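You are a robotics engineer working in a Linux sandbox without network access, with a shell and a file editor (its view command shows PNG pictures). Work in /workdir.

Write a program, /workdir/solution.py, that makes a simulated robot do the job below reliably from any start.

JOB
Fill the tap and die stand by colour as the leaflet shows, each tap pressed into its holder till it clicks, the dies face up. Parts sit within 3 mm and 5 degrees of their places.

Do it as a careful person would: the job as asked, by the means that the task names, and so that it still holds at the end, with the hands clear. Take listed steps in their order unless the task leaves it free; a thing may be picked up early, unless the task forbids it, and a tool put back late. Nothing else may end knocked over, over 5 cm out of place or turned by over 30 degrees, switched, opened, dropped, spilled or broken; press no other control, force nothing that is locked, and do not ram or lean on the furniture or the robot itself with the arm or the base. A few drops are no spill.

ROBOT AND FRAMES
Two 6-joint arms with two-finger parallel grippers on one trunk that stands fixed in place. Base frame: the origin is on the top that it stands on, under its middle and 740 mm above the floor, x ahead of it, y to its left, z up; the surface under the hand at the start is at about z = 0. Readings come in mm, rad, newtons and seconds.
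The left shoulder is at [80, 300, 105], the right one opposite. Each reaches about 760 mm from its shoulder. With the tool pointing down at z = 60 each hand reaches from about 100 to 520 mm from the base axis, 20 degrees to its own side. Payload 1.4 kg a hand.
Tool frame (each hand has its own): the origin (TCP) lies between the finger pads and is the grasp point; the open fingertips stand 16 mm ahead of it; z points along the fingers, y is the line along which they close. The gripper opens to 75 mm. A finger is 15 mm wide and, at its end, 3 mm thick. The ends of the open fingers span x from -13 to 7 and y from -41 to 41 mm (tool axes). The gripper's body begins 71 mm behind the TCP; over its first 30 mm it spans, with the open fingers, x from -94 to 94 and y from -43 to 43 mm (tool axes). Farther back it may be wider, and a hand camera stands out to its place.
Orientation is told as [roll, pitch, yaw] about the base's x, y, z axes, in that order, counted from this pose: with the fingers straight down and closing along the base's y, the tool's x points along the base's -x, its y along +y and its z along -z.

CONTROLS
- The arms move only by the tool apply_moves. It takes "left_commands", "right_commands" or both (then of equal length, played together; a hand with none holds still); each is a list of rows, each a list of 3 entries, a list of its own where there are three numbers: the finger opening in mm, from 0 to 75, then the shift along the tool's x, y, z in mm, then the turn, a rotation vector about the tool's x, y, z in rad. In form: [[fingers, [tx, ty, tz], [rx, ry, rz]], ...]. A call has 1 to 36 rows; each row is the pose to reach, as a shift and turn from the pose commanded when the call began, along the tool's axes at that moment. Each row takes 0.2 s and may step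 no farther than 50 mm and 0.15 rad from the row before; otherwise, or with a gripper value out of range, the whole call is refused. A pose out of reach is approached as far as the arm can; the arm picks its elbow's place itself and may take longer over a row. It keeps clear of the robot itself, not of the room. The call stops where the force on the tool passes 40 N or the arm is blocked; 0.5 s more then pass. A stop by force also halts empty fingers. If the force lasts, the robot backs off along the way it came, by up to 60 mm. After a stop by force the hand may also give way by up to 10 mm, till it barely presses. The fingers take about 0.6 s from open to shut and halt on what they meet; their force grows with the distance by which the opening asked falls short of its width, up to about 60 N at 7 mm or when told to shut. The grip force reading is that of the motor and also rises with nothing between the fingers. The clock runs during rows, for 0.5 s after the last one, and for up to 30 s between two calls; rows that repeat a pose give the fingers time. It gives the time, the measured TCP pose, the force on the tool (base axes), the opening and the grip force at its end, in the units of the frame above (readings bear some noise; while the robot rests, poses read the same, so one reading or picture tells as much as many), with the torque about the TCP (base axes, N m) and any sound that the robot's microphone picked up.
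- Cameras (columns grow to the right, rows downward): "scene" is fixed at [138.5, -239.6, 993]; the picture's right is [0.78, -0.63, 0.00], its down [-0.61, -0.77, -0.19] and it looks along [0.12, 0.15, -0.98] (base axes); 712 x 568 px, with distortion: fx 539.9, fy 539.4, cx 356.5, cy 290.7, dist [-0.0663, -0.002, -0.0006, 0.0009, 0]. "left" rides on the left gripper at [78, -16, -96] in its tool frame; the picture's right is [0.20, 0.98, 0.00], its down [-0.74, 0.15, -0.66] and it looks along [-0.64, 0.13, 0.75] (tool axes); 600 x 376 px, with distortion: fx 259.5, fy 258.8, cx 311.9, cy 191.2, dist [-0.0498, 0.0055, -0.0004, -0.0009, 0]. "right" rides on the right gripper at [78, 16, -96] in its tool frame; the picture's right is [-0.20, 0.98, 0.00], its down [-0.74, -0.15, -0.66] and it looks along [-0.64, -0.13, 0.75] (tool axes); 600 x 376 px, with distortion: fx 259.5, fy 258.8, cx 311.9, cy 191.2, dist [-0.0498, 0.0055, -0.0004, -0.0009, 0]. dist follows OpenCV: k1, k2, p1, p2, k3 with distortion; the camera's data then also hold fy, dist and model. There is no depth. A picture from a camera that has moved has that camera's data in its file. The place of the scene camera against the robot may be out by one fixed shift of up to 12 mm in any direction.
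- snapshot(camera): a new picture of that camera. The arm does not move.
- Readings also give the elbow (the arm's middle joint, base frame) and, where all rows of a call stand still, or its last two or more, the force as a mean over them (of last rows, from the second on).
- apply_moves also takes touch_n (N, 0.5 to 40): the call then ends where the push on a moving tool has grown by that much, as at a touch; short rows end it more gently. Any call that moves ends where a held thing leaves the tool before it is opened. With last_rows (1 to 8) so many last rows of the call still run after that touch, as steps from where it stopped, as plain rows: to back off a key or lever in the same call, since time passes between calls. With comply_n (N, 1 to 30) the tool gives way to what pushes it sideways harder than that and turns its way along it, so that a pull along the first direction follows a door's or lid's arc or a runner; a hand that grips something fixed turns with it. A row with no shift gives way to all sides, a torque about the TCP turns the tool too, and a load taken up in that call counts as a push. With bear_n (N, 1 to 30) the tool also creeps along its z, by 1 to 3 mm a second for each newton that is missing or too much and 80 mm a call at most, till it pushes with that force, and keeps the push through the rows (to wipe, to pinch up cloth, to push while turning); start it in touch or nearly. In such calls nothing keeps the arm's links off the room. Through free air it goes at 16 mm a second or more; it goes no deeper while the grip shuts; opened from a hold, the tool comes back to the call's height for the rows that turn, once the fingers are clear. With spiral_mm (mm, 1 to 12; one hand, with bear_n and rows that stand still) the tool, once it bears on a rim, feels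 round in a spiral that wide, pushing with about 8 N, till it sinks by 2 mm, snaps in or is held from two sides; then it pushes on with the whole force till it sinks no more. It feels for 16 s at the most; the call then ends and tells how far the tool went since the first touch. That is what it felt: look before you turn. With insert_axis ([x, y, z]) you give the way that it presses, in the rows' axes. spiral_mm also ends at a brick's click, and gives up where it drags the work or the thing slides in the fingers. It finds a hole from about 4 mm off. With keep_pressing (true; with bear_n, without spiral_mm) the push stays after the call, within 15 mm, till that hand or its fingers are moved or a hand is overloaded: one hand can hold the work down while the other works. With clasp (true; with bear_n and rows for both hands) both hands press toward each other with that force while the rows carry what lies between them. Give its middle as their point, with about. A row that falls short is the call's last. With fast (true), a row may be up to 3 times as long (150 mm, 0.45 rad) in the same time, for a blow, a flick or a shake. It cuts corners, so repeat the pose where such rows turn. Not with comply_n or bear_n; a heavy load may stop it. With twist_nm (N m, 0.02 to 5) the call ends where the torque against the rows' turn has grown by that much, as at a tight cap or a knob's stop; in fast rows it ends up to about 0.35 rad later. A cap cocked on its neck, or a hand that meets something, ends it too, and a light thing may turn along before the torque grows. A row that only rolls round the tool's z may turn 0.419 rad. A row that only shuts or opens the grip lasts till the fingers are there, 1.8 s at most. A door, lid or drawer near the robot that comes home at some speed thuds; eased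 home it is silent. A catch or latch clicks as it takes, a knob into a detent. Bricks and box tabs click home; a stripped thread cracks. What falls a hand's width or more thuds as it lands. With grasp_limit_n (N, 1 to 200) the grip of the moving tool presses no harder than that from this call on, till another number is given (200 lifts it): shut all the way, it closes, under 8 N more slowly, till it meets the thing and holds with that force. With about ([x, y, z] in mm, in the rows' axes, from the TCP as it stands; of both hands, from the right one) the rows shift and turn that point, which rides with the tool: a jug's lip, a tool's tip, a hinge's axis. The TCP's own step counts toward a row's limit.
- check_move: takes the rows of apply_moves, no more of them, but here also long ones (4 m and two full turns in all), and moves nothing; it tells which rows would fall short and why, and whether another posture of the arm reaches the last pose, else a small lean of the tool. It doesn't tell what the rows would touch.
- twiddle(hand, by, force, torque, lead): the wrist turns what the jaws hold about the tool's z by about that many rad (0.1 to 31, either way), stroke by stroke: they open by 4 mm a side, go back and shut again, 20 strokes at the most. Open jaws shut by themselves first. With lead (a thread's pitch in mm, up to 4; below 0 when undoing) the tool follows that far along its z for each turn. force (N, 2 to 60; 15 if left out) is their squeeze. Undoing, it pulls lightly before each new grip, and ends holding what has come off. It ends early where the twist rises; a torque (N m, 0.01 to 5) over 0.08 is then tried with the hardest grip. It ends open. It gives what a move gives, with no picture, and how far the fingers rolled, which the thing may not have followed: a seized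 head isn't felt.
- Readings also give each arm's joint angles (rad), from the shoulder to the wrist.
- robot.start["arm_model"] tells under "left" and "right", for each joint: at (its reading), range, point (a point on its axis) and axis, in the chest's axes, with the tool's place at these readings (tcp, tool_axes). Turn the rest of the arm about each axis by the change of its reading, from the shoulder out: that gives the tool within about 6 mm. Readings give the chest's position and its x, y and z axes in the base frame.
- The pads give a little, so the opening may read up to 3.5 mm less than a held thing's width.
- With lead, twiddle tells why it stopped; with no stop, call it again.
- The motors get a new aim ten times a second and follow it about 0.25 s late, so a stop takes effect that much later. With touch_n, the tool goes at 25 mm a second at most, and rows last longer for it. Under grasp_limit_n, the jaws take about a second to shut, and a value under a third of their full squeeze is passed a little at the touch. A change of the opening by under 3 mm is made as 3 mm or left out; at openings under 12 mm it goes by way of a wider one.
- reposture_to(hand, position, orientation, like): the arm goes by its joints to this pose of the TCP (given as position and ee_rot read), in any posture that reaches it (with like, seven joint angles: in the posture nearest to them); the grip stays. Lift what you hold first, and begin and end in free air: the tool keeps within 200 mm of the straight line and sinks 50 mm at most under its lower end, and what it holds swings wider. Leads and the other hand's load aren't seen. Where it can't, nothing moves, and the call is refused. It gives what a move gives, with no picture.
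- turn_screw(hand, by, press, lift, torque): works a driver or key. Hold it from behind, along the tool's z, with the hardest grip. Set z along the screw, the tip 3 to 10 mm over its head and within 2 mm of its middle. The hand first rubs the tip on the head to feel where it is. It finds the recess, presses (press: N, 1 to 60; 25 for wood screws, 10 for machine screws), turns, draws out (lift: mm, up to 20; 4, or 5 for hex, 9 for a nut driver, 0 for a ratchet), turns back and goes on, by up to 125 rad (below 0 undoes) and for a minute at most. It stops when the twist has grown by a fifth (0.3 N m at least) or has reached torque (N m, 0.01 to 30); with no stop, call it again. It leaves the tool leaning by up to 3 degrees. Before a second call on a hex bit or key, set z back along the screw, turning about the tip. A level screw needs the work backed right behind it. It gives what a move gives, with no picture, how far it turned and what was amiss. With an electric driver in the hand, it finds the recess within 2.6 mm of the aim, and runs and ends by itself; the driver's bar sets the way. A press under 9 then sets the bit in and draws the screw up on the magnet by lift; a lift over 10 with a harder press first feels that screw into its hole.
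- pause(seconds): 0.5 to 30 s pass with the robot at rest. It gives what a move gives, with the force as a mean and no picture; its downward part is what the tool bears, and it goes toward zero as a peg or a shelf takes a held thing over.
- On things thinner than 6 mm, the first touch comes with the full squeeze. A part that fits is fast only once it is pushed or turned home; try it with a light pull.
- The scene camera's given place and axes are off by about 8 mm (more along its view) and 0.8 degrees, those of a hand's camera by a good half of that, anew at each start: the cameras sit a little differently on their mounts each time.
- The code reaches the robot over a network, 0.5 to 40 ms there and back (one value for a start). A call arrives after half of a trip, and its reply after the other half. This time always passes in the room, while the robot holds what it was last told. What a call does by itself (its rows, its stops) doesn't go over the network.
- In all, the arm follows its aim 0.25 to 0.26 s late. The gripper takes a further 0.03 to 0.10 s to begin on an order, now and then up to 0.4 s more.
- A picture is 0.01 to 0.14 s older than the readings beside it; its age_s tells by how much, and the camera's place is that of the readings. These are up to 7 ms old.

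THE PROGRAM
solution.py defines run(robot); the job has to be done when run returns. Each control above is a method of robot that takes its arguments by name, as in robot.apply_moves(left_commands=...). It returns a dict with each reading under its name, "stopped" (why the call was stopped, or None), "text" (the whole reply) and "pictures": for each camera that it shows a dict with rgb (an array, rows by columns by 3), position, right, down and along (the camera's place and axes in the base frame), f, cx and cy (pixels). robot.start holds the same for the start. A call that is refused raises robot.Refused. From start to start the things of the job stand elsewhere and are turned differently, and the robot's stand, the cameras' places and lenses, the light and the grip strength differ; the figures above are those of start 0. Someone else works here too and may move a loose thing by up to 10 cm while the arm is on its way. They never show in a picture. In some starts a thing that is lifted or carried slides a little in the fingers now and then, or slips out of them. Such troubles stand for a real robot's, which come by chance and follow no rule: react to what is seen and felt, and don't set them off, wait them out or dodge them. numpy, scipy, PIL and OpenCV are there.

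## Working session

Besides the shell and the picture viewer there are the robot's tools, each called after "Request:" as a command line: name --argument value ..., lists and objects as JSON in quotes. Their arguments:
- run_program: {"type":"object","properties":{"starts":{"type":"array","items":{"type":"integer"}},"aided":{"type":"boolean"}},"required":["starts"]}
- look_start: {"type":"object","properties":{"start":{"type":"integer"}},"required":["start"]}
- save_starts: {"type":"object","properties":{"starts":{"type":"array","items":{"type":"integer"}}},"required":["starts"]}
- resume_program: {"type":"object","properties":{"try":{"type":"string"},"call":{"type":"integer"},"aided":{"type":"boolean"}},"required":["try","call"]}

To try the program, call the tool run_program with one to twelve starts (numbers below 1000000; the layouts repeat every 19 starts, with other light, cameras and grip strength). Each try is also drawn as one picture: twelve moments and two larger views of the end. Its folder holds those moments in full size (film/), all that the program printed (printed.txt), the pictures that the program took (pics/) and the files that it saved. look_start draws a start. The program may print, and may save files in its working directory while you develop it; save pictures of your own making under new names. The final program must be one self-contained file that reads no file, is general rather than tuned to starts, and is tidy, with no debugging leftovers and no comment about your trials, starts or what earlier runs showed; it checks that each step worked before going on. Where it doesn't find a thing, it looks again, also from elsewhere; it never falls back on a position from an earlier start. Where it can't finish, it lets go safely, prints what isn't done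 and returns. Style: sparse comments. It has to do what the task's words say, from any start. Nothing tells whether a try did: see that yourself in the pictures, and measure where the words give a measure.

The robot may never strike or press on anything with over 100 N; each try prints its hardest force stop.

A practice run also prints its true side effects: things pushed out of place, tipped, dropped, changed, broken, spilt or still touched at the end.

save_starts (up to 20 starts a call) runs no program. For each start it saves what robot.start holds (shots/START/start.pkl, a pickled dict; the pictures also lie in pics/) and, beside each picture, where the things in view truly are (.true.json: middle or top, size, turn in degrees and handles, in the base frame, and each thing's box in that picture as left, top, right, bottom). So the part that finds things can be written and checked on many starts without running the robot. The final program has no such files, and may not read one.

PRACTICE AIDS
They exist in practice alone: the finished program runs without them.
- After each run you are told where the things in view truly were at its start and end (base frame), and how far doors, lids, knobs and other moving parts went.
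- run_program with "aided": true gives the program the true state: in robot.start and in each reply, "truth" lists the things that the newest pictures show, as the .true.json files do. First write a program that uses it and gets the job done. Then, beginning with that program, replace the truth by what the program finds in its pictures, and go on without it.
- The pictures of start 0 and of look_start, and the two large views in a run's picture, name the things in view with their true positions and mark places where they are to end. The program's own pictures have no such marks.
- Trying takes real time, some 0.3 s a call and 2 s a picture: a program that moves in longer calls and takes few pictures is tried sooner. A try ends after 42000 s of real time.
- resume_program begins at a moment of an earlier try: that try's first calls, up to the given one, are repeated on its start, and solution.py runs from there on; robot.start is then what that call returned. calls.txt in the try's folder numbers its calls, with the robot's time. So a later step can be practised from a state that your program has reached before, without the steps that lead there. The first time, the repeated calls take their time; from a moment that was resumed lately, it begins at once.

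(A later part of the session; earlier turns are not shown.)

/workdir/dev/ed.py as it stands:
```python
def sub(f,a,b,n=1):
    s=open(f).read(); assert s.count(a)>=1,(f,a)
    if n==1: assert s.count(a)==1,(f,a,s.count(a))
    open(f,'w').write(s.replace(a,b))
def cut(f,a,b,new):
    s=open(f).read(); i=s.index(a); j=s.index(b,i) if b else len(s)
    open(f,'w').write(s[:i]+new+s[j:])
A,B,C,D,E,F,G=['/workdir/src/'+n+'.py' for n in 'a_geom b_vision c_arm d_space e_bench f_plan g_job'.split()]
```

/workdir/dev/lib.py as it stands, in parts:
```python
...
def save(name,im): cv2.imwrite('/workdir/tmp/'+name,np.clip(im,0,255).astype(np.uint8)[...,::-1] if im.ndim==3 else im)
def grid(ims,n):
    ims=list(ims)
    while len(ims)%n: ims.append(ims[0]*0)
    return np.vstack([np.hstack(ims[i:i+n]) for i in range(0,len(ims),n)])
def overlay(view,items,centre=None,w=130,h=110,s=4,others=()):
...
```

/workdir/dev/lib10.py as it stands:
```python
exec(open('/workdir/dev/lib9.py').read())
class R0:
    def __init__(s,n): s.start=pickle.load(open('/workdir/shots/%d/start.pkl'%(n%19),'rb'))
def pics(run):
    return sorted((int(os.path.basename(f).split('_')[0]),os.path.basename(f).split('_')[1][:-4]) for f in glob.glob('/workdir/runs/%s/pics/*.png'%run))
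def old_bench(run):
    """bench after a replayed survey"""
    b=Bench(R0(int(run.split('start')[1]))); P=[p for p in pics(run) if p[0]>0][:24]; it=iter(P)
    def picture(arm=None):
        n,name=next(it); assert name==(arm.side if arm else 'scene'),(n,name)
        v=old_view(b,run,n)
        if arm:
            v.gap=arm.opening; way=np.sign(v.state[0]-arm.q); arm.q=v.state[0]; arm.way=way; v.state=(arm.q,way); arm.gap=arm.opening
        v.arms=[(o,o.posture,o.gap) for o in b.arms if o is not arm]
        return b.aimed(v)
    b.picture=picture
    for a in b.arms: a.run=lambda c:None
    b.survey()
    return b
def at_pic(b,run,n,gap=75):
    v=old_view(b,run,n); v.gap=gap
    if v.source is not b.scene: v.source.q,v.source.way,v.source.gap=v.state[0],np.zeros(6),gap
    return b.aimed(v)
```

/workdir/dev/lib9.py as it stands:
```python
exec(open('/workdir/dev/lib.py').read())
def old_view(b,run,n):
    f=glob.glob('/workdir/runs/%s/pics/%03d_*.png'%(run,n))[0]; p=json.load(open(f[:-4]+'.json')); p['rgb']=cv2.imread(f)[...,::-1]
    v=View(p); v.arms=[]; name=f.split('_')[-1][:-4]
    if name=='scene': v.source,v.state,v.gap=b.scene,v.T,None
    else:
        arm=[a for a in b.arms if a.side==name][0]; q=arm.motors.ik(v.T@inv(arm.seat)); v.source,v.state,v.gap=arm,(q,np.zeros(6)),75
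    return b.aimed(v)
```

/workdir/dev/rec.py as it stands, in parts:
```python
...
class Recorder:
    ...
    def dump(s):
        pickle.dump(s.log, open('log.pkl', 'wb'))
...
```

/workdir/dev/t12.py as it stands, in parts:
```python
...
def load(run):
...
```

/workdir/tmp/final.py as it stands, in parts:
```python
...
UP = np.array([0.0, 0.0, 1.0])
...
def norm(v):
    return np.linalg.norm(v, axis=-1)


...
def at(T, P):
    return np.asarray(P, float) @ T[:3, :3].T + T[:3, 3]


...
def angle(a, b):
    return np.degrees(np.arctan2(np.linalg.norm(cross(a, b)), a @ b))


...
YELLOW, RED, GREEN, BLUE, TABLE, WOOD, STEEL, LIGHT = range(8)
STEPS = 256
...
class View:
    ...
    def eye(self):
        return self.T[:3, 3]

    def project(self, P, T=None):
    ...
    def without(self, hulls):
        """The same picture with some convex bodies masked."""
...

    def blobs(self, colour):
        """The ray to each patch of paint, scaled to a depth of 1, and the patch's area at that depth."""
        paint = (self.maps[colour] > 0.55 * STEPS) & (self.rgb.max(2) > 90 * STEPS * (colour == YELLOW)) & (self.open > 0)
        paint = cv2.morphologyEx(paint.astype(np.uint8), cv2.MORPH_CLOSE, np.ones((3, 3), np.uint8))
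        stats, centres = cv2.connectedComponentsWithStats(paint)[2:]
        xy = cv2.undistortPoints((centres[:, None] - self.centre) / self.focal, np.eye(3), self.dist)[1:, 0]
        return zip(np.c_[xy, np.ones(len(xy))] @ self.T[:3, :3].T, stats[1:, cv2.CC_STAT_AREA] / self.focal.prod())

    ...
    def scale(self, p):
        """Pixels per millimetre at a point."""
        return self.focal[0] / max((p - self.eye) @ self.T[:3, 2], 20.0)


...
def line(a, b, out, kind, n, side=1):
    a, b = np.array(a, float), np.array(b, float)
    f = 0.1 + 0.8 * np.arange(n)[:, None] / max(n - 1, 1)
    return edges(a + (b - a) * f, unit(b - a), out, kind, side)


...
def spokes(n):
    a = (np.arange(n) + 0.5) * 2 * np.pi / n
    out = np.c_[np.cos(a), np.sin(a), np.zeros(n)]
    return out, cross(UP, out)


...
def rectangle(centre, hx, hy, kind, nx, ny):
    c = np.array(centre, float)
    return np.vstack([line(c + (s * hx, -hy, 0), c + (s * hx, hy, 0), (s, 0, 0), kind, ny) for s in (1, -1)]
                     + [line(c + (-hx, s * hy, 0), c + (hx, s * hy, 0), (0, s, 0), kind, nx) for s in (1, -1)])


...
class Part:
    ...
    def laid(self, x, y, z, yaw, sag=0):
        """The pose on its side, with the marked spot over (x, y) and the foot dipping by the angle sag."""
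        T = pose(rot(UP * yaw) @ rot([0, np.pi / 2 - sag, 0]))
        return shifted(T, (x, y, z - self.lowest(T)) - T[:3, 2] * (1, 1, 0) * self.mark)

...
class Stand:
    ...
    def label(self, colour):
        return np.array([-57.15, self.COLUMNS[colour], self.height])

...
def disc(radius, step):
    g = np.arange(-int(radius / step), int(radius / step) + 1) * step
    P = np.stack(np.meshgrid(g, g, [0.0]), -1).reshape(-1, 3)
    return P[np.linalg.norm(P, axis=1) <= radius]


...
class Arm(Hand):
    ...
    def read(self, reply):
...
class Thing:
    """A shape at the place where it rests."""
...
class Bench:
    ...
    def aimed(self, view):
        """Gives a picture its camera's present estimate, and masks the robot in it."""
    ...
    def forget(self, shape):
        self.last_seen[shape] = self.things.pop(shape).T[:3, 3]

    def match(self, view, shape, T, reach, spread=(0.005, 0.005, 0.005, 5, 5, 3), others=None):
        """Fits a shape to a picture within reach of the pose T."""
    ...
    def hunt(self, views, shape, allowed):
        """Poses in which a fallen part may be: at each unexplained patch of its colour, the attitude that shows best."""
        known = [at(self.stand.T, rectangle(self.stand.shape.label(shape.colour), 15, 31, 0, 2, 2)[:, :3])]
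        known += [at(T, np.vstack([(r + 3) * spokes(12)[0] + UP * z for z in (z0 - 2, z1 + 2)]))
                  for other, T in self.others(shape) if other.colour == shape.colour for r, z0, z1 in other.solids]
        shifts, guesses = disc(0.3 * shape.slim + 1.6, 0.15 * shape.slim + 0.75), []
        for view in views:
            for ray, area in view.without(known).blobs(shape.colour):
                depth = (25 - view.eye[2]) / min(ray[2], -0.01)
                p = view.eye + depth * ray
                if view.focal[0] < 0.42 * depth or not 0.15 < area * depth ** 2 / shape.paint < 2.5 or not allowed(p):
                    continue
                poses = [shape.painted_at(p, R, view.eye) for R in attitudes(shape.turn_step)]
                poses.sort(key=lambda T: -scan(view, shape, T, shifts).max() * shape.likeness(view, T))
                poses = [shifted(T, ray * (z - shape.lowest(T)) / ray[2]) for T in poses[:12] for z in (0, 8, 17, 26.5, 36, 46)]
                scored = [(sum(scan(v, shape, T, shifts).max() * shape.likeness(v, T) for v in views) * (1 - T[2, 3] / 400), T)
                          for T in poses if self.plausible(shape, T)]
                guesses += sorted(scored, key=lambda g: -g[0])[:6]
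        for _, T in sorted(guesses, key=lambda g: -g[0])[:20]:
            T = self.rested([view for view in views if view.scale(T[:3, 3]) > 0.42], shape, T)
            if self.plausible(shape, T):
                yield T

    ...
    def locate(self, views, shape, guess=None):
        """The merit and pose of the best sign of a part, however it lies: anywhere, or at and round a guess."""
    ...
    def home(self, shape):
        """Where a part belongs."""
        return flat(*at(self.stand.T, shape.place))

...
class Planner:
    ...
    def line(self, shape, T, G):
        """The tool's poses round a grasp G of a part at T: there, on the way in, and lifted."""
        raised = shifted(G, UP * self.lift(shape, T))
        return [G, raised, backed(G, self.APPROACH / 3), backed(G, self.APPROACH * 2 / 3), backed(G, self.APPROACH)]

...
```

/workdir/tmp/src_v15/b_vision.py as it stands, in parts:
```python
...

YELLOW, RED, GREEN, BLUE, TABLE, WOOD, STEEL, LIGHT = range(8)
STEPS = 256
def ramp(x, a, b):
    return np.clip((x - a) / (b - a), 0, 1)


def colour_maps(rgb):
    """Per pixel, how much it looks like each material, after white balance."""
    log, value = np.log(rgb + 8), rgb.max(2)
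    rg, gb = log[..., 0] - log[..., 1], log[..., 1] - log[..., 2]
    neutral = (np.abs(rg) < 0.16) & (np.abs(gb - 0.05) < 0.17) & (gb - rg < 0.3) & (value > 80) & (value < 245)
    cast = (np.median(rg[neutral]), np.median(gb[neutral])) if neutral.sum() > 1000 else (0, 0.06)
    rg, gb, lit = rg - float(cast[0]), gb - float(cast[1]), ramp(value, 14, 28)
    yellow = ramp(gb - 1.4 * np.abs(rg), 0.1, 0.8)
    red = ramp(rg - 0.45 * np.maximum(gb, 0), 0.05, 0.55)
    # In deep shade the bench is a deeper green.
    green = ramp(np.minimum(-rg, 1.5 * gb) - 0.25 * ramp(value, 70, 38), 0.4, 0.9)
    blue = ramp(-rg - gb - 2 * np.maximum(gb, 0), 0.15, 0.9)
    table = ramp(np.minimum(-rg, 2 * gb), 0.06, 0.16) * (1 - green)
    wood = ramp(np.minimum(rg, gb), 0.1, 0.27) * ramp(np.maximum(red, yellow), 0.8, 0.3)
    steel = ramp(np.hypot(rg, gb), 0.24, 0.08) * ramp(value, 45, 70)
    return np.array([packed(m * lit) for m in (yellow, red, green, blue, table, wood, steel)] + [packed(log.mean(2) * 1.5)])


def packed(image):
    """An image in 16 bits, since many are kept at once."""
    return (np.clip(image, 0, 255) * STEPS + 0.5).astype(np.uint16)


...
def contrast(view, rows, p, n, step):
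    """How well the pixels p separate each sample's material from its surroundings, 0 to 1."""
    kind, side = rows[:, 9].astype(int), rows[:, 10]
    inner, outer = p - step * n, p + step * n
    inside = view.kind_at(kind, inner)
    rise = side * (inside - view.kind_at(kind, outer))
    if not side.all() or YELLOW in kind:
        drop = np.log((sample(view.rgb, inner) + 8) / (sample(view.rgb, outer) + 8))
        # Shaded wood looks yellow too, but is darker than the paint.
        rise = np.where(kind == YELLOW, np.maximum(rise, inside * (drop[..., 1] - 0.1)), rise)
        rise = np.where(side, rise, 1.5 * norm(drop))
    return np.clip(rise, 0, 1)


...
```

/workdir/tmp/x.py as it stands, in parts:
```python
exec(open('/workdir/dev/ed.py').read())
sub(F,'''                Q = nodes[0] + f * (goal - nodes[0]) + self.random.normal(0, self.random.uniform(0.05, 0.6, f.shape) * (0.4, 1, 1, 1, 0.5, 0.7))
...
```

```bash
cd /workdir && export OMP_NUM_THREADS=1 OPENBLAS_NUM_THREADS=1; cat > dev/t117.py <<'EOF'
exec(open('/workdir/dev/lib10.py').read())
run='067_start716'
b=old_bench(run); s=b.shapes[4]
for d in b.shapes[:4]: b.things[d]=Thing(d,b.home(d))
b.forget(s)
def look(n,gap=75):
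    v=at_pic(b,run,n,gap)
    if v.source is b.scene: return v
    b.picture=lambda arm=None: v
    return b.look(v.source)
V={n:look(n,0 if n==353 else 75) for n in (353,355,357,359,361,363,365,366,434,436,438,439,441,443,445)}
for v in V.values(): b.aimed(v)
for ns in ((353,355),(353,355,357),(355,357,359),(357,359,361),(359,361,363),(363,365,366),(436,438,439),(441,443,445)):
    m,T=b.locate([V[n] for n in ns],s); print(ns,NOTES[-1])
ims=[]
for n in (353,355,359,361,363,438,441,443):
    v=V[n]; f=b.match(v,s,T,8); print(n,round(f.support,2),round(f.count),round(f.shown,2),round(v.scale(T[:3,3]),2),f.T[:3,3]-T[:3,3])
    p=at(T,UP*s.mark)
    for ray,area in v.blobs(0):
        depth=(25-v.eye[2])/min(ray[2],-0.01); P=v.eye+depth*ray
        if norm((P-p)[:2])<45: print('   blob',P,round(area*depth**2/s.paint,3))
    c=v.project(p).astype(int); box=np.s_[max(c[1]-30,0):c[1]+30,max(c[0]-30,0):c[0]+30]
    m=v.maps[0][box]>0.55*256
    if m.any(): print('   value',np.percentile(v.rgb[box].max(2)[m]/256,(10,50,90)),m.sum(),'table',np.percentile(v.rgb.max(2)[v.maps[TABLE]>200]/256,(25,50,75)))
    ims.append(overlay(v,[(s,f.T)],p,90,90,4))
save('a.png',grid(ims,4))
EOF
python3 dev/t117.py
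```

```text
(353, 355)    0   locate []
(353, 355, 357)    0   locate []
(355, 357, 359)    0   locate []
(357, 359, 361)    0   locate []
(359, 361, 363)    0   locate []
(363, 365, 366)    0   locate []
(436, 438, 439)    0   locate [(0.19, array([ 238., -378.,   22.]), 180), (0.19, array([ 238., -379.,   22.]), 180), (0.18, array([ 239., -380.,   22.]), 180)]
(441, 443, 445)    0   locate [(0.01, array([ 327., -126.,   23.]), 0)]
353 0.0 0 0.0 10.64 [0. 0. 0.]
355 0.0 0 0.0 1.35 [0. 0. 0.]
359 0.0 0 0.0 5.98 [0. 0. 0.]
361 0.0 0 0.0 12.98 [0. 0. 0.]
363 0.36 27 0.83 0.84 [-6.53 10.43  5.44]
   blob [299.56 -98.5   25.  ] 0.997
   value [ 92.76 152.28 194.54] 290 table [ 67.02  89.25 112.29]
438 0.0 0 0.0 6.69 [0. 0. 0.]
441 0.47 16 0.43 0.94 [-0.24 -0.38 -0.08]
   blob [ 303.49 -114.43   25.  ] 0.292
   value [ 51.6  139.64 182.26] 269 table [62.61 80.16 99.7 ]
443 0.0 0 0.0 12.98 [0. 0. 0.]
```

View /workdir/tmp/a.png

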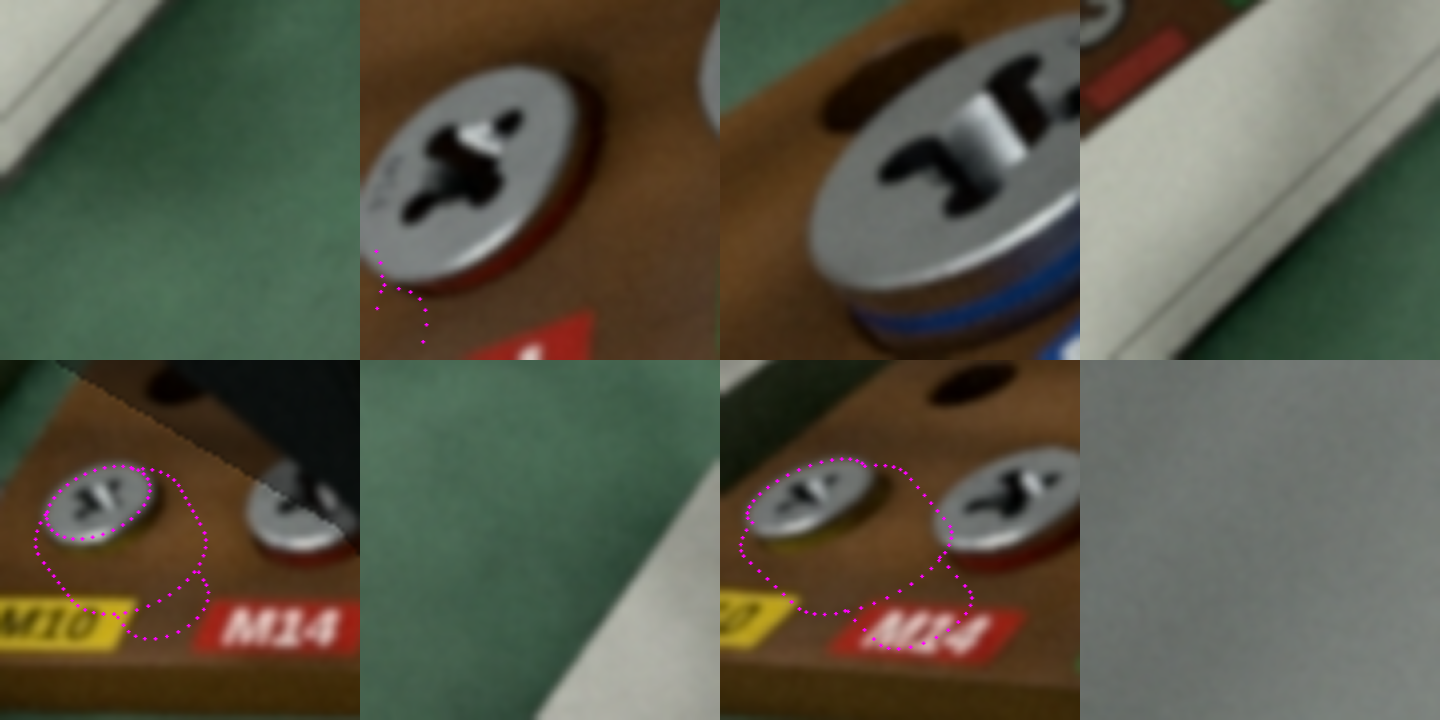

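```bash
cd /workdir && export OMP_NUM_THREADS=1 OPENBLAS_NUM_THREADS=1; sed -i 's/for ns in ((353,355).*/for ns in ((436,438,439),):/' dev/t117.py; python3 dev/t117.py
```

```text
(436, 438, 439)    0   locate [(0.19, array([ 238., -378.,   22.]), 180), (0.19, array([ 238., -379.,   22.]), 180), (0.18, array([ 239., -380.,   22.]), 180)]
353 0.92 62 1.0 1.48 [ 3.78 -3.44 -0.57]
   value [43.57 71.07 78.12] 763 table [64.18 79.29 94.42]
355 0.73 37 0.91 1.52 [ 3.73 -3.71  1.51]
   value [36.5  50.76 64.26] 242 table [50.66 62.04 77.2 ]
359 0.93 66 1.0 1.39 [ 4.56 -5.21 -1.97]
   value [39.7  65.95 75.91] 838 table [62.84 76.49 86.29]
361 0.94 61 0.9 1.8 [ 4.13 -3.34 -0.23]
   value [48.68 70.08 75.49] 1012 table [56.26 67.87 87.52]
363 0.89 58 1.0 1.24 [ 4.38 -2.1  -0.9 ]
   value [30.93 54.36 69.87] 515 table [ 67.02  89.25 112.29]
438 0.0 0 0.0 12.98 [0. 0. 0.]
441 0.89 48 1.0 1.58 [ 3.94 -4.55  0.33]
   value [44.59 66.06 83.1 ] 522 table [62.61 80.16 99.7 ]
443 0.93 62 1.0 1.54 [ 3.39 -4.61 -1.21]
   value [41.08 66.59 74.75] 805 table [61.7  71.07 85.96]
```

View /workdir/tmp/a.png

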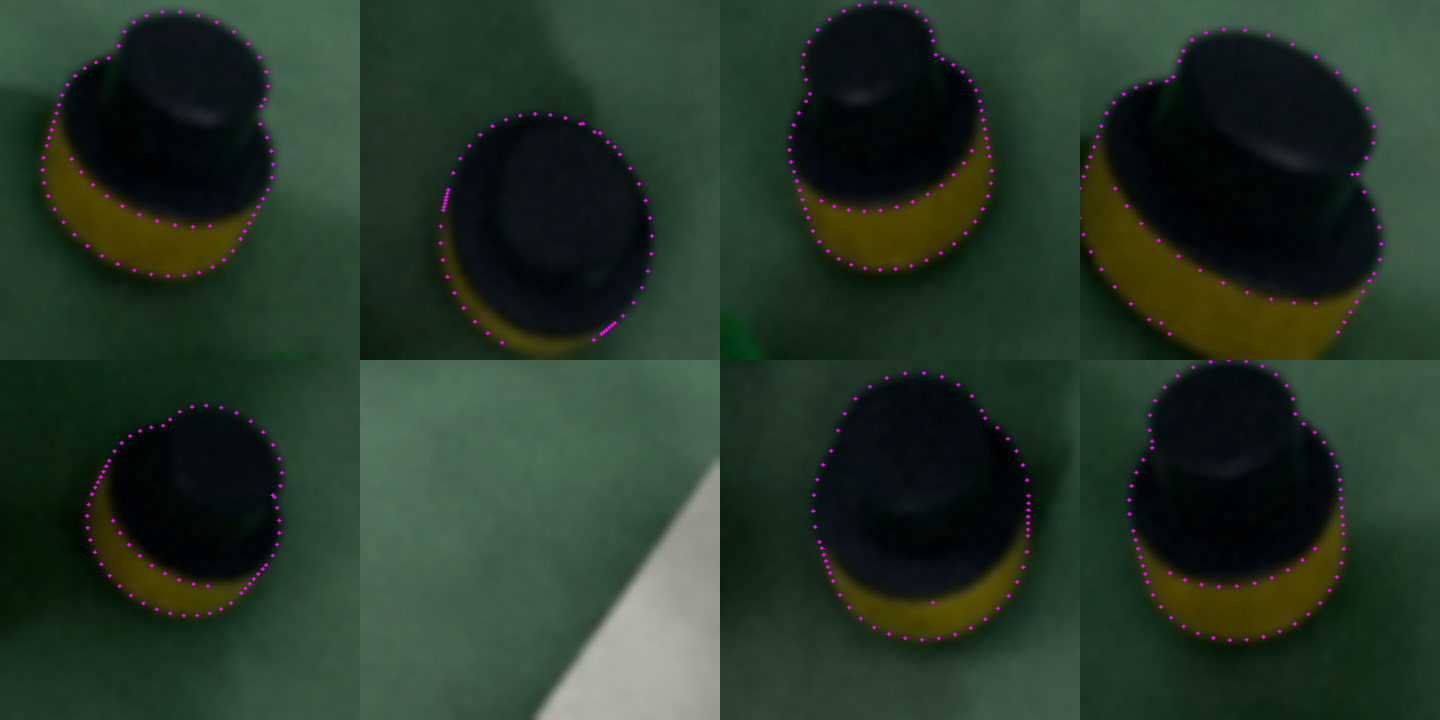

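```bash
cd /workdir && export OMP_NUM_THREADS=1 OPENBLAS_NUM_THREADS=1; cat > dev/t118.py <<'EOF'
exec(open('/workdir/dev/lib10.py').read())
for run in sys.argv[1:]:
    b=old_bench(run); rows=[]
    hull=at(b.stand.T,np.array([(x*(Stand.half[0]+4),y*(Stand.half[1]+4),z) for x in (-1,1) for y in (-1,1) for z in (-2,28)]))
    known=[at(b.stand.T, rectangle(b.stand.shape.label(0), 15, 31, 0, 2, 2)[:, :3])]
    parts={s:[at(t.T, np.vstack([(r + 3) * spokes(12)[0] + UP * z for z in (z0 - 2, z1 + 2)])) for r, z0, z1 in s.solids] for s,t in b.things.items() if s.colour==0}
    W=[];P={s:[] for s in parts};M=[]
    for v in b.views:
        if v.source is b.scene: continue
        val=v.rgb.max(2)/256; y=(v.maps[0]>0.55*256)&(v.open>0)
        log=np.log(v.rgb/256+8); rg=log[...,0]-log[...,1]
        on=v.without([hull]).open==0; free=v.without(known+sum(parts.values(),[])).open>0
        t=np.median(val[v.maps[TABLE]>200]); M.append(t)
        W.append(np.c_[val[y&on&free],val[y&on&free]/t,v.maps[0][y&on&free]/256])
        for s in parts:
            m=y&(v.without(parts[s]).open==0)&~on; P[s].append(np.c_[val[m],val[m]/t,v.maps[0][m]/256])
    W=np.vstack(W)
    print(run,'table',int(np.median(M)),'wood n',len(W),*(np.percentile(W,(50,95,99.5),axis=0).T if len(W) else ()))
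    print('      ',*[(s.name[7:],*np.median(np.vstack(P[s]),0).round(2).tolist()) for s in parts])
EOF
(python3 dev/t118.py 067_start71{6,7,8,9} 067_start72{0,1} > /tmp/a.txt & python3 dev/t118.py 067_start72{2,3,4,5,6,7} > /tmp/b.txt; wait); cat /tmp/a.txt /tmp/b.txt
```

```text
067_start716 table 108 wood n 18105 [49.59 65.37 73.54] [0.54 0.75 0.8 ] [0.68 0.88 1.  ]
       ('die', 80.27, 0.75, 0.78) ('holder', 74.92, 0.94, 1.0) ('tap', 96.77, 0.94, 0.83)
067_start717 table 116 wood n 19944 [66.47 86.15 92.86] [0.6  0.8  0.87] [0.71 1.   1.  ]
       ('die', 89.84, 0.74, 0.93) ('holder', 91.24, 0.92, 1.0) ('tap', 110.98, 0.92, 0.86)
067_start718 table 106 wood n 11240 [50.48 73.8  82.67] [0.47 0.72 0.82] [0.71 0.99 1.  ]
       ('die', 90.31, 0.81, 0.76) ('holder', 141.41, 1.32, 1.0) ('tap', 101.85, 1.09, 0.83)
067_start719 table 99 wood n 21877 [56.44 71.4  79.46] [0.63 0.84 0.92] [0.79 1.   1.  ]
       ('die', 82.43, 0.81, 0.91) ('holder', 96.33, 1.07, 1.0) ('tap', 84.18, 1.0, 0.87)
067_start720 table 134 wood n 25961 [57.86 77.75 96.61] [0.5  0.73 0.88] [0.91 1.   1.  ]
       ('die', 104.32, 0.76, 0.73) ('holder', 119.99, 1.22, 1.0) ('tap', 118.46, 1.13, 0.88)
067_start721 table 137 wood n 9780 [59.09 74.76 83.8 ] [0.44 0.75 0.83] [0.66 0.86 0.99]
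       ('die', 93.13, 0.77, 0.74) ('holder', 109.19, 1.02, 1.0) ('tap', 147.73, 1.2, 0.85)
067_start722 table 111 wood n 21450 [65.44 81.42 85.52] [0.62 0.82 0.87] [0.71 0.94 1.  ]
       ('die', 83.75, 0.79, 0.79) ('holder', 95.92, 0.99, 1.0) ('tap', 129.23, 1.18, 0.88)
067_start723 table 98 wood n 14948 [58.86 79.68 87.85] [0.59 0.84 0.97] [0.68 0.96 1.  ]
       ('die', 86.7, 0.83, 0.8) ('holder', 94.92, 1.01, 1.0) ('tap', 106.98, 1.15, 0.83)
067_start724 table 123 wood n 26979 [ 72.79 103.1  108.06] [0.58 0.83 0.88] [0.74 1.   1.  ]
       ('die', 94.85, 0.78, 0.82) ('holder', 135.19, 1.17, 1.0) ('tap', 120.49, 0.97, 0.82)
067_start725 table 135 wood n 9646 [51.04 88.84 97.66] [0.37 0.81 0.87] [0.7  0.96 1.  ]
       ('die', 111.24, 0.83, 0.7) ('holder', 160.2, 1.28, 1.0) ('tap', 129.13, 0.95, 0.8)
067_start726 table 101 wood n 25211 [59.79 72.49 86.76] [0.61 0.81 0.91] [0.79 0.96 1.  ]
       ('die', 83.86, 0.8, 0.97) ('holder', 112.53, 1.29, 1.0) ('tap', 109.7, 1.13, 0.92)
067_start727 table 116 wood n 21559 [65.89 81.3  92.94] [0.57 0.79 0.9 ] [0.71 1.   1.  ]
       ('die', 92.66, 0.8, 0.78) ('holder', 113.8, 1.05, 1.0) ('tap', 129.59, 1.18, 0.94)
```

```bash
cd /workdir && export OMP_NUM_THREADS=1 OPENBLAS_NUM_THREADS=1; cat > dev/t119.py <<'EOF'
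exec(open('/workdir/dev/lib10.py').read())
# false signs of a second yellow part, with the real ones known
for run in sys.argv[1:]:
    b=old_bench(run); V=b.views; t0=time.time()
    if run=='067_start716':
        s=b.shapes[4]
        for d in b.shapes[:4]: b.things[d]=Thing(d,b.home(d))
        b.things[s]=Thing(s,s.laid(242,-382,0,0,-np.pi/2)); V=[]
        for n,_ in pics(run):
            if 355<=n<=445:
                v=at_pic(b,run,n); b.picture=lambda arm=None: v
                V.append(v if v.source is b.scene else b.look(v.source))
    for kind in (Die,Holder,Tap):
        s=kind(0); out=[]
        for i in range(0,len(V)-2,2):
            m,T=b.locate(V[i:i+3],s)
            if m>0.1: out.append('%d:%.2f@%s/%d'%(i,m,','.join('%d'%x for x in at(T,UP*s.mark)),angle(T[:3,2],UP)))
        print(run,s.name,*out)
    print('  time %.0f'%(time.time()-t0),flush=True)
EOF
(python3 dev/t119.py 067_start71{6,7,8} > /tmp/a.txt & python3 dev/t119.py 067_start72{0,2,4,5} > /tmp/b.txt; wait); cat /tmp/a.txt /tmp/b.txt
python3 - <<'EOF'
exec(open('dev/ed.py').read())
sub(B,'''    def blobs(self, colour):
        """The ray to each patch of paint, scaled to a depth of 1, and the patch's area at that depth."""
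        paint = (self.maps[colour] > 0.55 * STEPS) & (self.rgb.max(2) > 90 * STEPS * (colour == YELLOW)) & (self.open > 0)
''','''    def blobs(self, colour, wood):
        """The ray to each patch of paint, scaled to a depth of 1, and the patch's area at that depth."""
        paint, value = (self.maps[colour] > 0.55 * STEPS) & (self.open > 0), self.rgb.max(2)
        if colour == YELLOW:
            # Shaded wood looks yellow too, but is darker than the bench.
            paint &= (value > 0.9 * np.average(value, weights=self.maps[TABLE] + 1e-3)) | (self.without([wood]).open > 0)
''')
sub(E,'''        shifts, guesses = disc(0.3''','''        wood = at(self.stand.T, np.vstack([rectangle(UP * z, *Stand.half + 4, 0, 2, 2)[:, :3] for z in (0, Stand.height)]))
        shifts, guesses = disc(0.3''')
sub(E,'''        wood = at(self.stand.T, np.vstack([rectangle(UP * z, *Stand.half + 4, 0, 2, 2)[:, :3] for z in (0, Stand.height)]))
''','''        wood = at(self.stand.T, list(itertools.product((-1, 1), (-1, 1), (0, 1))) * np.r_[Stand.half + 2, Stand.height])
''')
sub(E,'.blobs(shape.colour):','.blobs(shape.colour, wood):')
EOF
grep -n "blobs(" src/*.py
```

```text
067_start716 yellow die 4:0.10@395,266,19/120 6:0.10@395,266,19/120 10:0.11@387,272,15/90 24:0.16@415,373,18/117 26:0.12@248,918,15/117 36:0.14@390,269,16/57 40:0.14@301,255,15/90
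067_start716 yellow holder
067_start716 yellow tap 14:0.11@374,4,55/0 16:0.26@374,8,55/0 24:0.18@395,318,35/51 26:0.12@391,318,34/52 28:0.10@538,-283,55/0 30:0.10@538,-283,55/0 32:0.14@378,8,55/0
  time 60
067_start717 yellow die 0:0.35@418,418,15/63 2:0.21@398,362,21/61
067_start717 yellow holder
067_start717 yellow tap 0:0.10@387,387,40/51 4:0.13@567,-259,55/0 12:0.12@570,-287,55/0 14:0.13@408,30,55/0 16:0.11@272,-121,33/123 18:0.10@264,-149,49/30
  time 45
067_start718 yellow die 16:0.11@333,198,15/57
067_start718 yellow holder
067_start718 yellow tap 6:0.14@518,-68,55/0 8:0.15@518,-69,55/0 14:0.14@392,94,55/0 16:0.14@392,94,55/0
  time 16
067_start720 yellow die 0:0.24@413,585,21/51 2:0.21@424,595,15/113 4:0.17@299,-224,33/51 6:0.12@421,535,18/56 8:0.21@422,587,22/126 10:0.17@420,585,20/65 14:0.15@403,607,26/113 16:0.12@402,619,22/115
067_start720 yellow holder
067_start720 yellow tap 20:0.18@313,-2,55/0
  time 70
067_start722 yellow die 0:0.28@388,322,14/90 8:0.11@422,592,15/116
067_start722 yellow holder
067_start722 yellow tap 0:0.20@390,55,55/0 6:0.12@608,-170,55/0 8:0.14@564,-287,55/0 16:0.21@388,51,55/0 18:0.10@299,445,55/0
  time 25
067_start724 yellow die 2:0.25@303,-89,28/120 4:0.15@437,368,15/64 6:0.16@301,-96,31/54 16:0.35@301,-96,24/119 18:0.25@353,-163,27/122 20:0.13@314,-234,32/106
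067_start724 yellow holder
067_start724 yellow tap 0:0.13@440,348,29/133 2:0.13@583,-279,55/0 20:0.11@617,-150,55/0
  time 100
067_start725 yellow die 0:0.39@201,561,13/140 6:0.15@395,536,15/53 8:0.15@379,504,15/52
067_start725 yellow holder
067_start725 yellow tap 2:0.13@856,-431,37/59 10:0.12@564,-171,55/0 14:0.17@280,-283,53/40 18:0.11@564,-169,55/0 20:0.20@566,-168,55/0
  time 53
src/b_vision.py:87:    def blobs(self, colour, wood):
src/e_bench.py:148:            for ray, area in view.without(known).blobs(shape.colour, wood):
```

```bash
cd /workdir && export OMP_NUM_THREADS=1 OPENBLAS_NUM_THREADS=1; (python3 dev/t119.py 067_start71{6,7,8} > /tmp/a.txt & python3 dev/t119.py 067_start72{0,2,4,5} > /tmp/b.txt; wait); cat /tmp/a.txt /tmp/b.txt; sed -i 's/for ns in ((436,438,439),):/for ns in ((353,355),(355,357,359),(359,361,363),(441,443,445)):/' dev/t117.py; python3 dev/t117.py | grep locate
```

```text
067_start716 yellow die 0:0.13@415,373,15/120 4:0.14@417,375,15/122 6:0.14@417,375,15/122 8:0.13@408,368,23/61 14:0.13@416,375,15/58 18:0.11@411,371,19/59 20:0.23@363,541,17/132 24:0.18@416,373,18/64 26:0.21@227,568,17/115 28:0.26@457,536,24/43 30:0.14@418,448,15/90 32:0.14@411,371,19/61 34:0.14@411,371,19/61 38:0.23@385,483,23/54 40:0.12@394,489,20/55
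067_start716 yellow holder
067_start716 yellow tap 2:0.15@234,-307,80/35 14:0.11@374,4,55/0 16:0.26@374,8,55/0 26:0.14@406,565,26/121 28:0.25@402,543,36/50 30:0.10@538,-283,55/0 32:0.14@378,8,55/0
  time 138
067_start717 yellow die 0:0.59@353,540,18/141 2:0.14@405,356,21/116 8:0.17@418,574,15/62 10:0.25@662,-407,23/63
067_start717 yellow holder
067_start717 yellow tap 0:0.17@403,576,20/71 4:0.13@567,-259,55/0 12:0.12@570,-287,55/0 14:0.26@305,-47,50/50 16:0.18@285,-44,49/51
  time 97
067_start718 yellow die 4:0.11@242,-190,27/60 6:0.10@440,588,10/21 10:0.23@436,590,14/35 16:0.11@330,190,17/53
067_start718 yellow holder
067_start718 yellow tap 0:0.21@345,526,33/128 6:0.14@518,-68,55/0 8:0.15@518,-69,55/0 14:0.14@392,94,55/0 16:0.14@392,94,55/0
  time 64
067_start720 yellow die 0:0.65@374,544,18/139 2:0.20@425,595,15/65 6:0.28@381,483,19/117 8:0.13@622,-471,15/90 16:0.17@332,61,19/74 18:0.14@333,73,18/66
067_start720 yellow holder
067_start720 yellow tap 10:0.13@472,549,26/64 16:0.12@325,48,23/68 20:0.18@313,-2,55/0
  time 136
067_start722 yellow die 0:0.43@369,606,12/33 6:0.12@438,629,15/90 8:0.14@408,567,22/53 16:0.11@295,-42,27/114
067_start722 yellow holder
067_start722 yellow tap 0:0.20@390,55,55/0 6:0.12@608,-170,55/0 8:0.14@564,-287,55/0 16:0.21@388,51,55/0 18:0.10@299,445,55/0
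  time 87
067_start724 yellow die 2:0.17@662,-422,25/72 6:0.10@452,373,15/72 8:0.12@659,-423,21/53 10:0.26@635,-403,24/61 18:0.13@449,374,18/69 20:0.23@315,-227,32/106
067_start724 yellow holder
067_start724 yellow tap 0:0.12@462,-3,55/0 2:0.13@583,-279,55/0 12:0.18@436,-389,41/50 16:0.12@243,20,45/136 20:0.11@617,-150,55/0
  time 121
067_start725 yellow die 0:0.50@337,550,17/140 6:0.11@381,506,16/116
067_start725 yellow holder
067_start725 yellow tap 2:0.13@856,-431,37/59 10:0.12@564,-171,55/0 18:0.11@564,-169,55/0 20:0.20@566,-168,55/0
  time 82
Still running in the background as job /tmp/bash_jobs.1000/dd77a94bafbf (pid 5660).
```

```bash
cd /workdir && export OMP_NUM_THREADS=1 OPENBLAS_NUM_THREADS=1; cat /tmp/bash_jobs.1000/dd77a94bafbf/stdout | grep locate | cut -c1-150; cat > dev/t120.py <<'EOF'
exec(open('/workdir/dev/lib10.py').read())
ims=[]
for run,cases in (('067_start717',((Die,0),(Die,10),(Tap,14))),('067_start720',((Die,0),(Die,6)))):
    b=old_bench(run); V=b.views
    for kind,i in cases:
        s=kind(0); m,T=b.locate(V[i:i+3],s)
        f=max((b.match(v,s,T,8) for v in V[i:i+3]),key=lambda f:f.count)
        print(run,s.name,i,round(m,2),round(f.support,2),round(f.count))
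        ims.append(overlay(f.view,[(s,f.T)],at(T,UP*s.mark),160,130,3))
save('a.png',grid(ims,3))
EOF
python3 dev/t120.py
```

```text
(353, 355)    0   locate [(0.79, array([ 241., -382.,   22.]), 180), (0.78, array([ 241., -382.,   22.]), 180), (0.78, array([ 241., -382.,   22.]), 1
(355, 357, 359)    0   locate [(0.98, array([ 242., -383.,   22.]), 180), (0.97, array([ 242., -383.,   22.]), 180), (0.97, array([ 242., -383.,   22.
(359, 361, 363)    0   locate [(1.42, array([ 242., -382.,   22.]), 180), (1.41, array([ 242., -382.,   22.]), 180), (1.4, array([ 242., -382.,   22.]
(441, 443, 445)    0   locate [(1.42, array([ 241., -383.,   22.]), 180), (1.42, array([ 241., -383.,   22.]), 180), (1.41, array([ 242., -383.,   22.
067_start717 yellow die 0 0.59 0.87 37
067_start717 yellow die 10 0.25 0.63 37
067_start717 yellow tap 14 0.26 0.9 22
067_start720 yellow die 0 0.65 0.89 39
067_start720 yellow die 6 0.28 0.85 51
```

View /workdir/tmp/a.png

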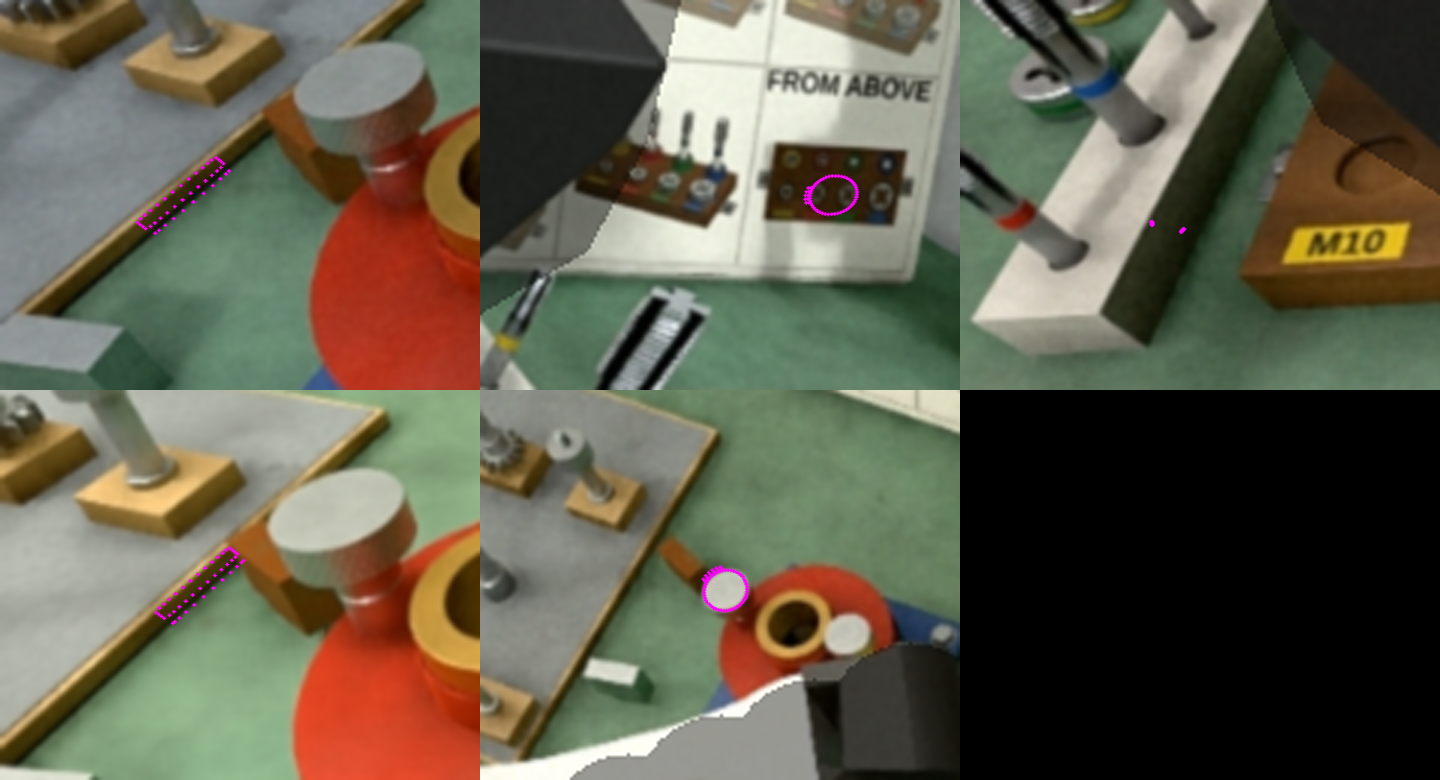

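```bash
cd /workdir && export OMP_NUM_THREADS=1 OPENBLAS_NUM_THREADS=1; cat > dev/t121.py <<'EOF'
exec(open('/workdir/dev/lib10.py').read())
def feats(v):
    rgb=v.rgb/np.float32(256); log, value = np.log(rgb + 8), rgb.max(2)
    rg, gb = log[..., 0] - log[..., 1], log[..., 1] - log[..., 2]
    neutral = (np.abs(rg) < 0.16) & (np.abs(gb - 0.05) < 0.17) & (gb - rg < 0.3) & (value > 80) & (value < 245)
    cast = (np.median(rg[neutral]), np.median(gb[neutral])) if neutral.sum() > 1000 else (0, 0.06)
    return np.dstack([rg-cast[0],gb-cast[1],value/np.average(value, weights=v.maps[TABLE] + 1e-3),value])
for run in sys.argv[1:]:
    b=old_bench(run); out=[]
    hull=at(b.stand.T,np.array([(x*(Stand.half[0]+4),y*(Stand.half[1]+4),z) for x in (-1,1) for y in (-1,1) for z in (-2,28)]))
    known=[at(b.stand.T, rectangle(b.stand.shape.label(0), 15, 31, 0, 2, 2)[:, :3])]
    parts={s:[at(t.T, np.vstack([(r + 3) * spokes(12)[0] + UP * z for z in (z0 - 2, z1 + 2)])) for r, z0, z1 in s.solids] for s,t in b.things.items() if s.colour==0}
    for v in b.views:
        if v.source is b.scene: continue
        F=feats(v); y=(v.maps[0]>0.55*256)&(v.open>0)
        on=v.without([hull]).open==0; free=v.without(known+sum(parts.values(),[])).open>0
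        out+=[('stand',F[y&on&free]),('else',F[y&~on&free])]
        for s in parts:
            f=b.match(v,s,b.things[s].T,4)
            if f.support<0.7 or f.shown<0.8: continue
            z0,z1={Die:(3.5,7.5),Holder:(21,38),Tap:(47,53)}[type(s)]
            m=y&(v.without([at(f.T,np.vstack([s.slim*spokes(24)[0]+UP*z for z in (z0,z1)]))]).open==0)&~on; out.append((s.name[7:],F[m]))
    pickle.dump(out,open('/tmp/y_%s.pkl'%run,'wb'))
EOF
(python3 dev/t121.py 067_start71{6,7,8,9} 067_start72{0,1} & python3 dev/t121.py 067_start72{2,3,4,5,6,7}; wait)
cat > /tmp/h.py <<'EOF'
import pickle,glob,numpy as np,cv2
D={}
for f in glob.glob('/tmp/y_*.pkl'):
    for k,F in pickle.load(open(f,'rb')): D.setdefault(k,[]).append(F)
ims=[]
for k in ('stand','else','die','holder','tap'):
    F=np.vstack(D[k]); H=np.histogram2d(F[:,2],F[:,0],bins=(50,50),range=((0,2),(-0.4,0.85)))[0][::-1]
    im=cv2.applyColorMap(cv2.resize((np.sqrt(H/H.max())*255).astype(np.uint8),(400,400),interpolation=0),cv2.COLORMAP_VIRIDIS)
    for x in (0,0.25,0.5): cv2.line(im,(int((x+.4)*320),0),(int((x+.4)*320),400),(200,200,200))
    for y in (0.5,1,1.5): cv2.line(im,(0,400-int(y*200)),(400,400-int(y*200)),(200,200,200))
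    cv2.putText(im,k+' %d'%len(F),(5,20),0,0.7,(255,255,255),2); ims.append(im)
cv2.imwrite('/workdir/tmp/a.png',np.vstack([np.hstack(ims[:2]+[ims[0]*0]),np.hstack(ims[2:])]))
EOF
python3 /tmp/h.py
```

```text
(no output)
```

View /workdir/tmp/a.png

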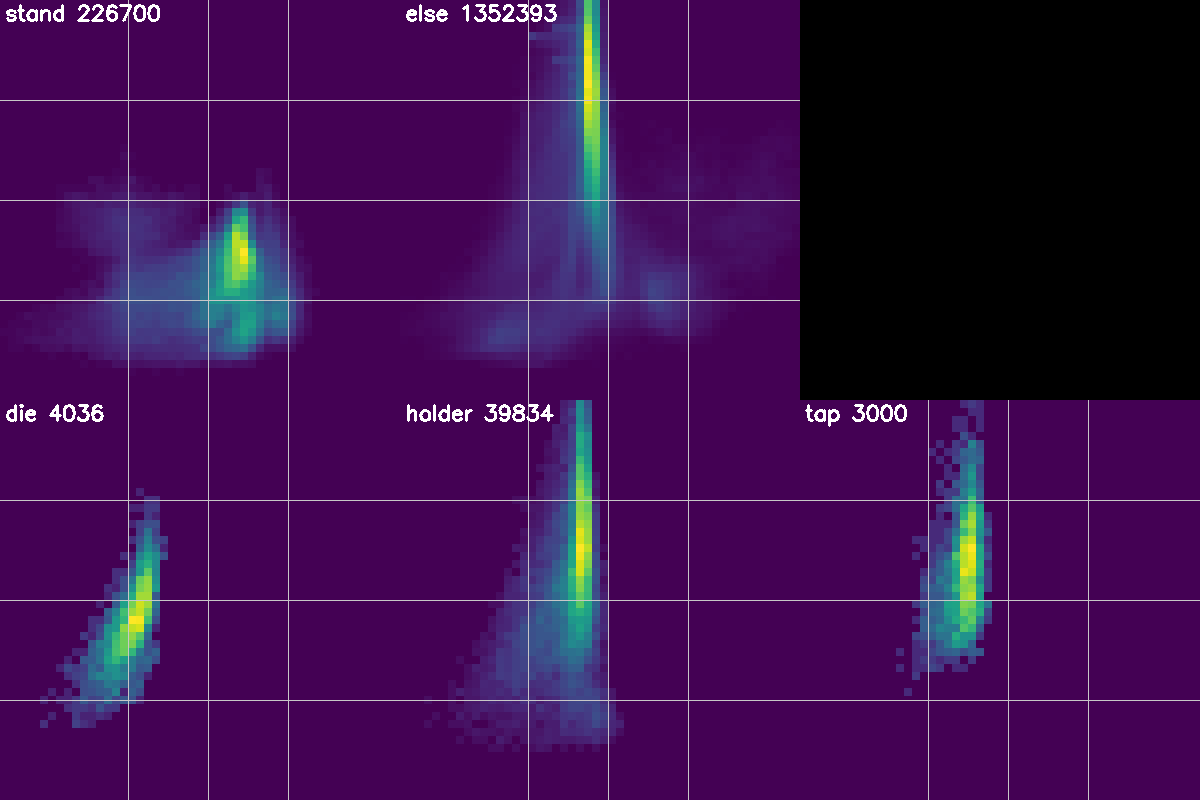

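```bash
cd /workdir && export OMP_NUM_THREADS=1 OPENBLAS_NUM_THREADS=1; cp tmp/src_v15/b_vision.py tmp/src_v15/e_bench.py src/; python3 - <<'EOF'
exec(open('dev/ed.py').read())
sub(B,'STEEL, LIGHT = range(8)','STEEL, LIGHT, PURE_YELLOW = range(9)')
sub(B,'''    return np.array([packed(m * lit) for m in (yellow, red, green, blue, table, wood, steel)] + [packed(log.mean(2) * 1.5)])
''','''    # Shaded wood looks yellow too, but is darker or redder than the paint.
    pure = value > (0.62 + 0.4 * ramp(rg, 0.16, 0.3)) * np.average(value, weights=table * lit + 1e-3)
    maps = [m * lit for m in (yellow, red, green, blue, table, wood, steel)] + [log.mean(2) * 1.5, yellow * lit * pure]
    return np.array([packed(m) for m in maps])
''')
sub(B,'''        paint = (self.maps[colour] > 0.55 * STEPS) & (self.rgb.max(2) > 90 * STEPS * (colour == YELLOW)) & (self.open > 0)
''','''        paint = (self.maps[PURE_YELLOW if colour == YELLOW else colour] > 0.55 * STEPS) & (self.open > 0)
''')
sub(B,'''        # Shaded wood looks yellow too, but is darker than the paint.
        rise =''','''        # Against shaded wood, yellow paint only shows by its brightness.
        rise =''')
EOF
(python3 dev/t119.py 067_start71{6,7,8} > /tmp/a.txt & python3 dev/t119.py 067_start72{0,2,4,5} > /tmp/b.txt; wait); cat /tmp/a.txt /tmp/b.txt; python3 dev/t117.py | grep locate | cut -c1-100
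```

```text
067_start716 yellow die 0:0.12@418,375,15/59 4:0.21@300,-233,29/106 6:0.14@417,374,15/57 8:0.13@417,376,15/59 10:0.10@411,370,21/111 14:0.14@417,375,15/58 18:0.11@411,371,19/59 26:0.12@323,133,15/90 28:0.12@417,375,15/58 32:0.13@418,376,15/59 34:0.13@418,376,15/59 36:0.19@300,-233,29/70 40:0.11@385,269,18/113
067_start716 yellow holder
067_start716 yellow tap 14:0.11@374,4,55/0 16:0.26@374,8,55/0 28:0.10@538,-283,55/0 30:0.10@538,-283,55/0 32:0.14@378,8,55/0
  time 121
067_start717 yellow die 0:0.35@418,418,15/63 2:0.10@300,157,19/119 4:0.14@290,-227,36/49 6:0.11@283,-223,27/120 20:0.16@297,-235,30/72
067_start717 yellow holder
067_start717 yellow tap 0:0.10@387,387,40/51 2:0.15@280,173,35/143 4:0.13@567,-259,55/0 12:0.12@570,-287,55/0 14:0.13@408,30,55/0 16:0.13@470,515,13/103
  time 76
067_start718 yellow die 4:0.11@229,-186,35/61 16:0.10@330,190,14/90 20:0.10@226,-197,32/53
067_start718 yellow holder
067_start718 yellow tap 6:0.14@518,-68,55/0 8:0.15@518,-69,55/0 14:0.14@392,94,55/0 16:0.14@392,94,55/0 18:0.16@221,-214,61/26
  time 73
067_start720 yellow die 2:0.14@291,-220,38/128 4:0.17@299,-224,33/51 6:0.11@406,439,17/103 8:0.12@415,453,25/68 10:0.19@451,556,13/139 14:0.16@400,606,25/63 16:0.21@399,174,15/68 18:0.20@295,-229,27/92 20:0.12@388,161,18/58
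067_start720 yellow holder
067_start720 yellow tap 20:0.18@313,-2,55/0
  time 58
067_start722 yellow die 4:0.14@291,-169,27/58
067_start722 yellow holder 20:0.11@378,197,19/131
067_start722 yellow tap 0:0.20@390,55,55/0 6:0.12@608,-170,55/0 8:0.14@564,-287,55/0 16:0.21@388,51,55/0 18:0.10@299,445,55/0
  time 100
067_start724 yellow die 0:0.12@424,343,16/109 10:0.17@449,357,15/60 14:0.20@308,-225,35/101
067_start724 yellow holder
067_start724 yellow tap 0:0.12@462,-3,55/0 2:0.13@583,-279,55/0 10:0.16@429,351,29/60 20:0.11@617,-150,55/0
  time 95
067_start725 yellow die
067_start725 yellow holder
067_start725 yellow tap 0:0.33@378,356,37/47 2:0.13@856,-431,37/59 10:0.12@564,-171,55/0 18:0.11@564,-169,55/0 20:0.20@566,-168,55/0
  time 35
(353, 355)    0   locate [(0.79, array([ 241., -382.,   22.]), 180), (0.77, array([ 241., -382.,   2
(355, 357, 359)    0   locate [(0.95, array([ 242., -383.,   22.]), 180), (0.95, array([ 242., -383.
(359, 361, 363)    0   locate [(1.43, array([ 242., -382.,   22.]), 180), (1.42, array([ 242., -382.
(441, 443, 445)    0   locate [(1.43, array([ 242., -383.,   22.]), 180), (1.41, array([ 242., -383.
```

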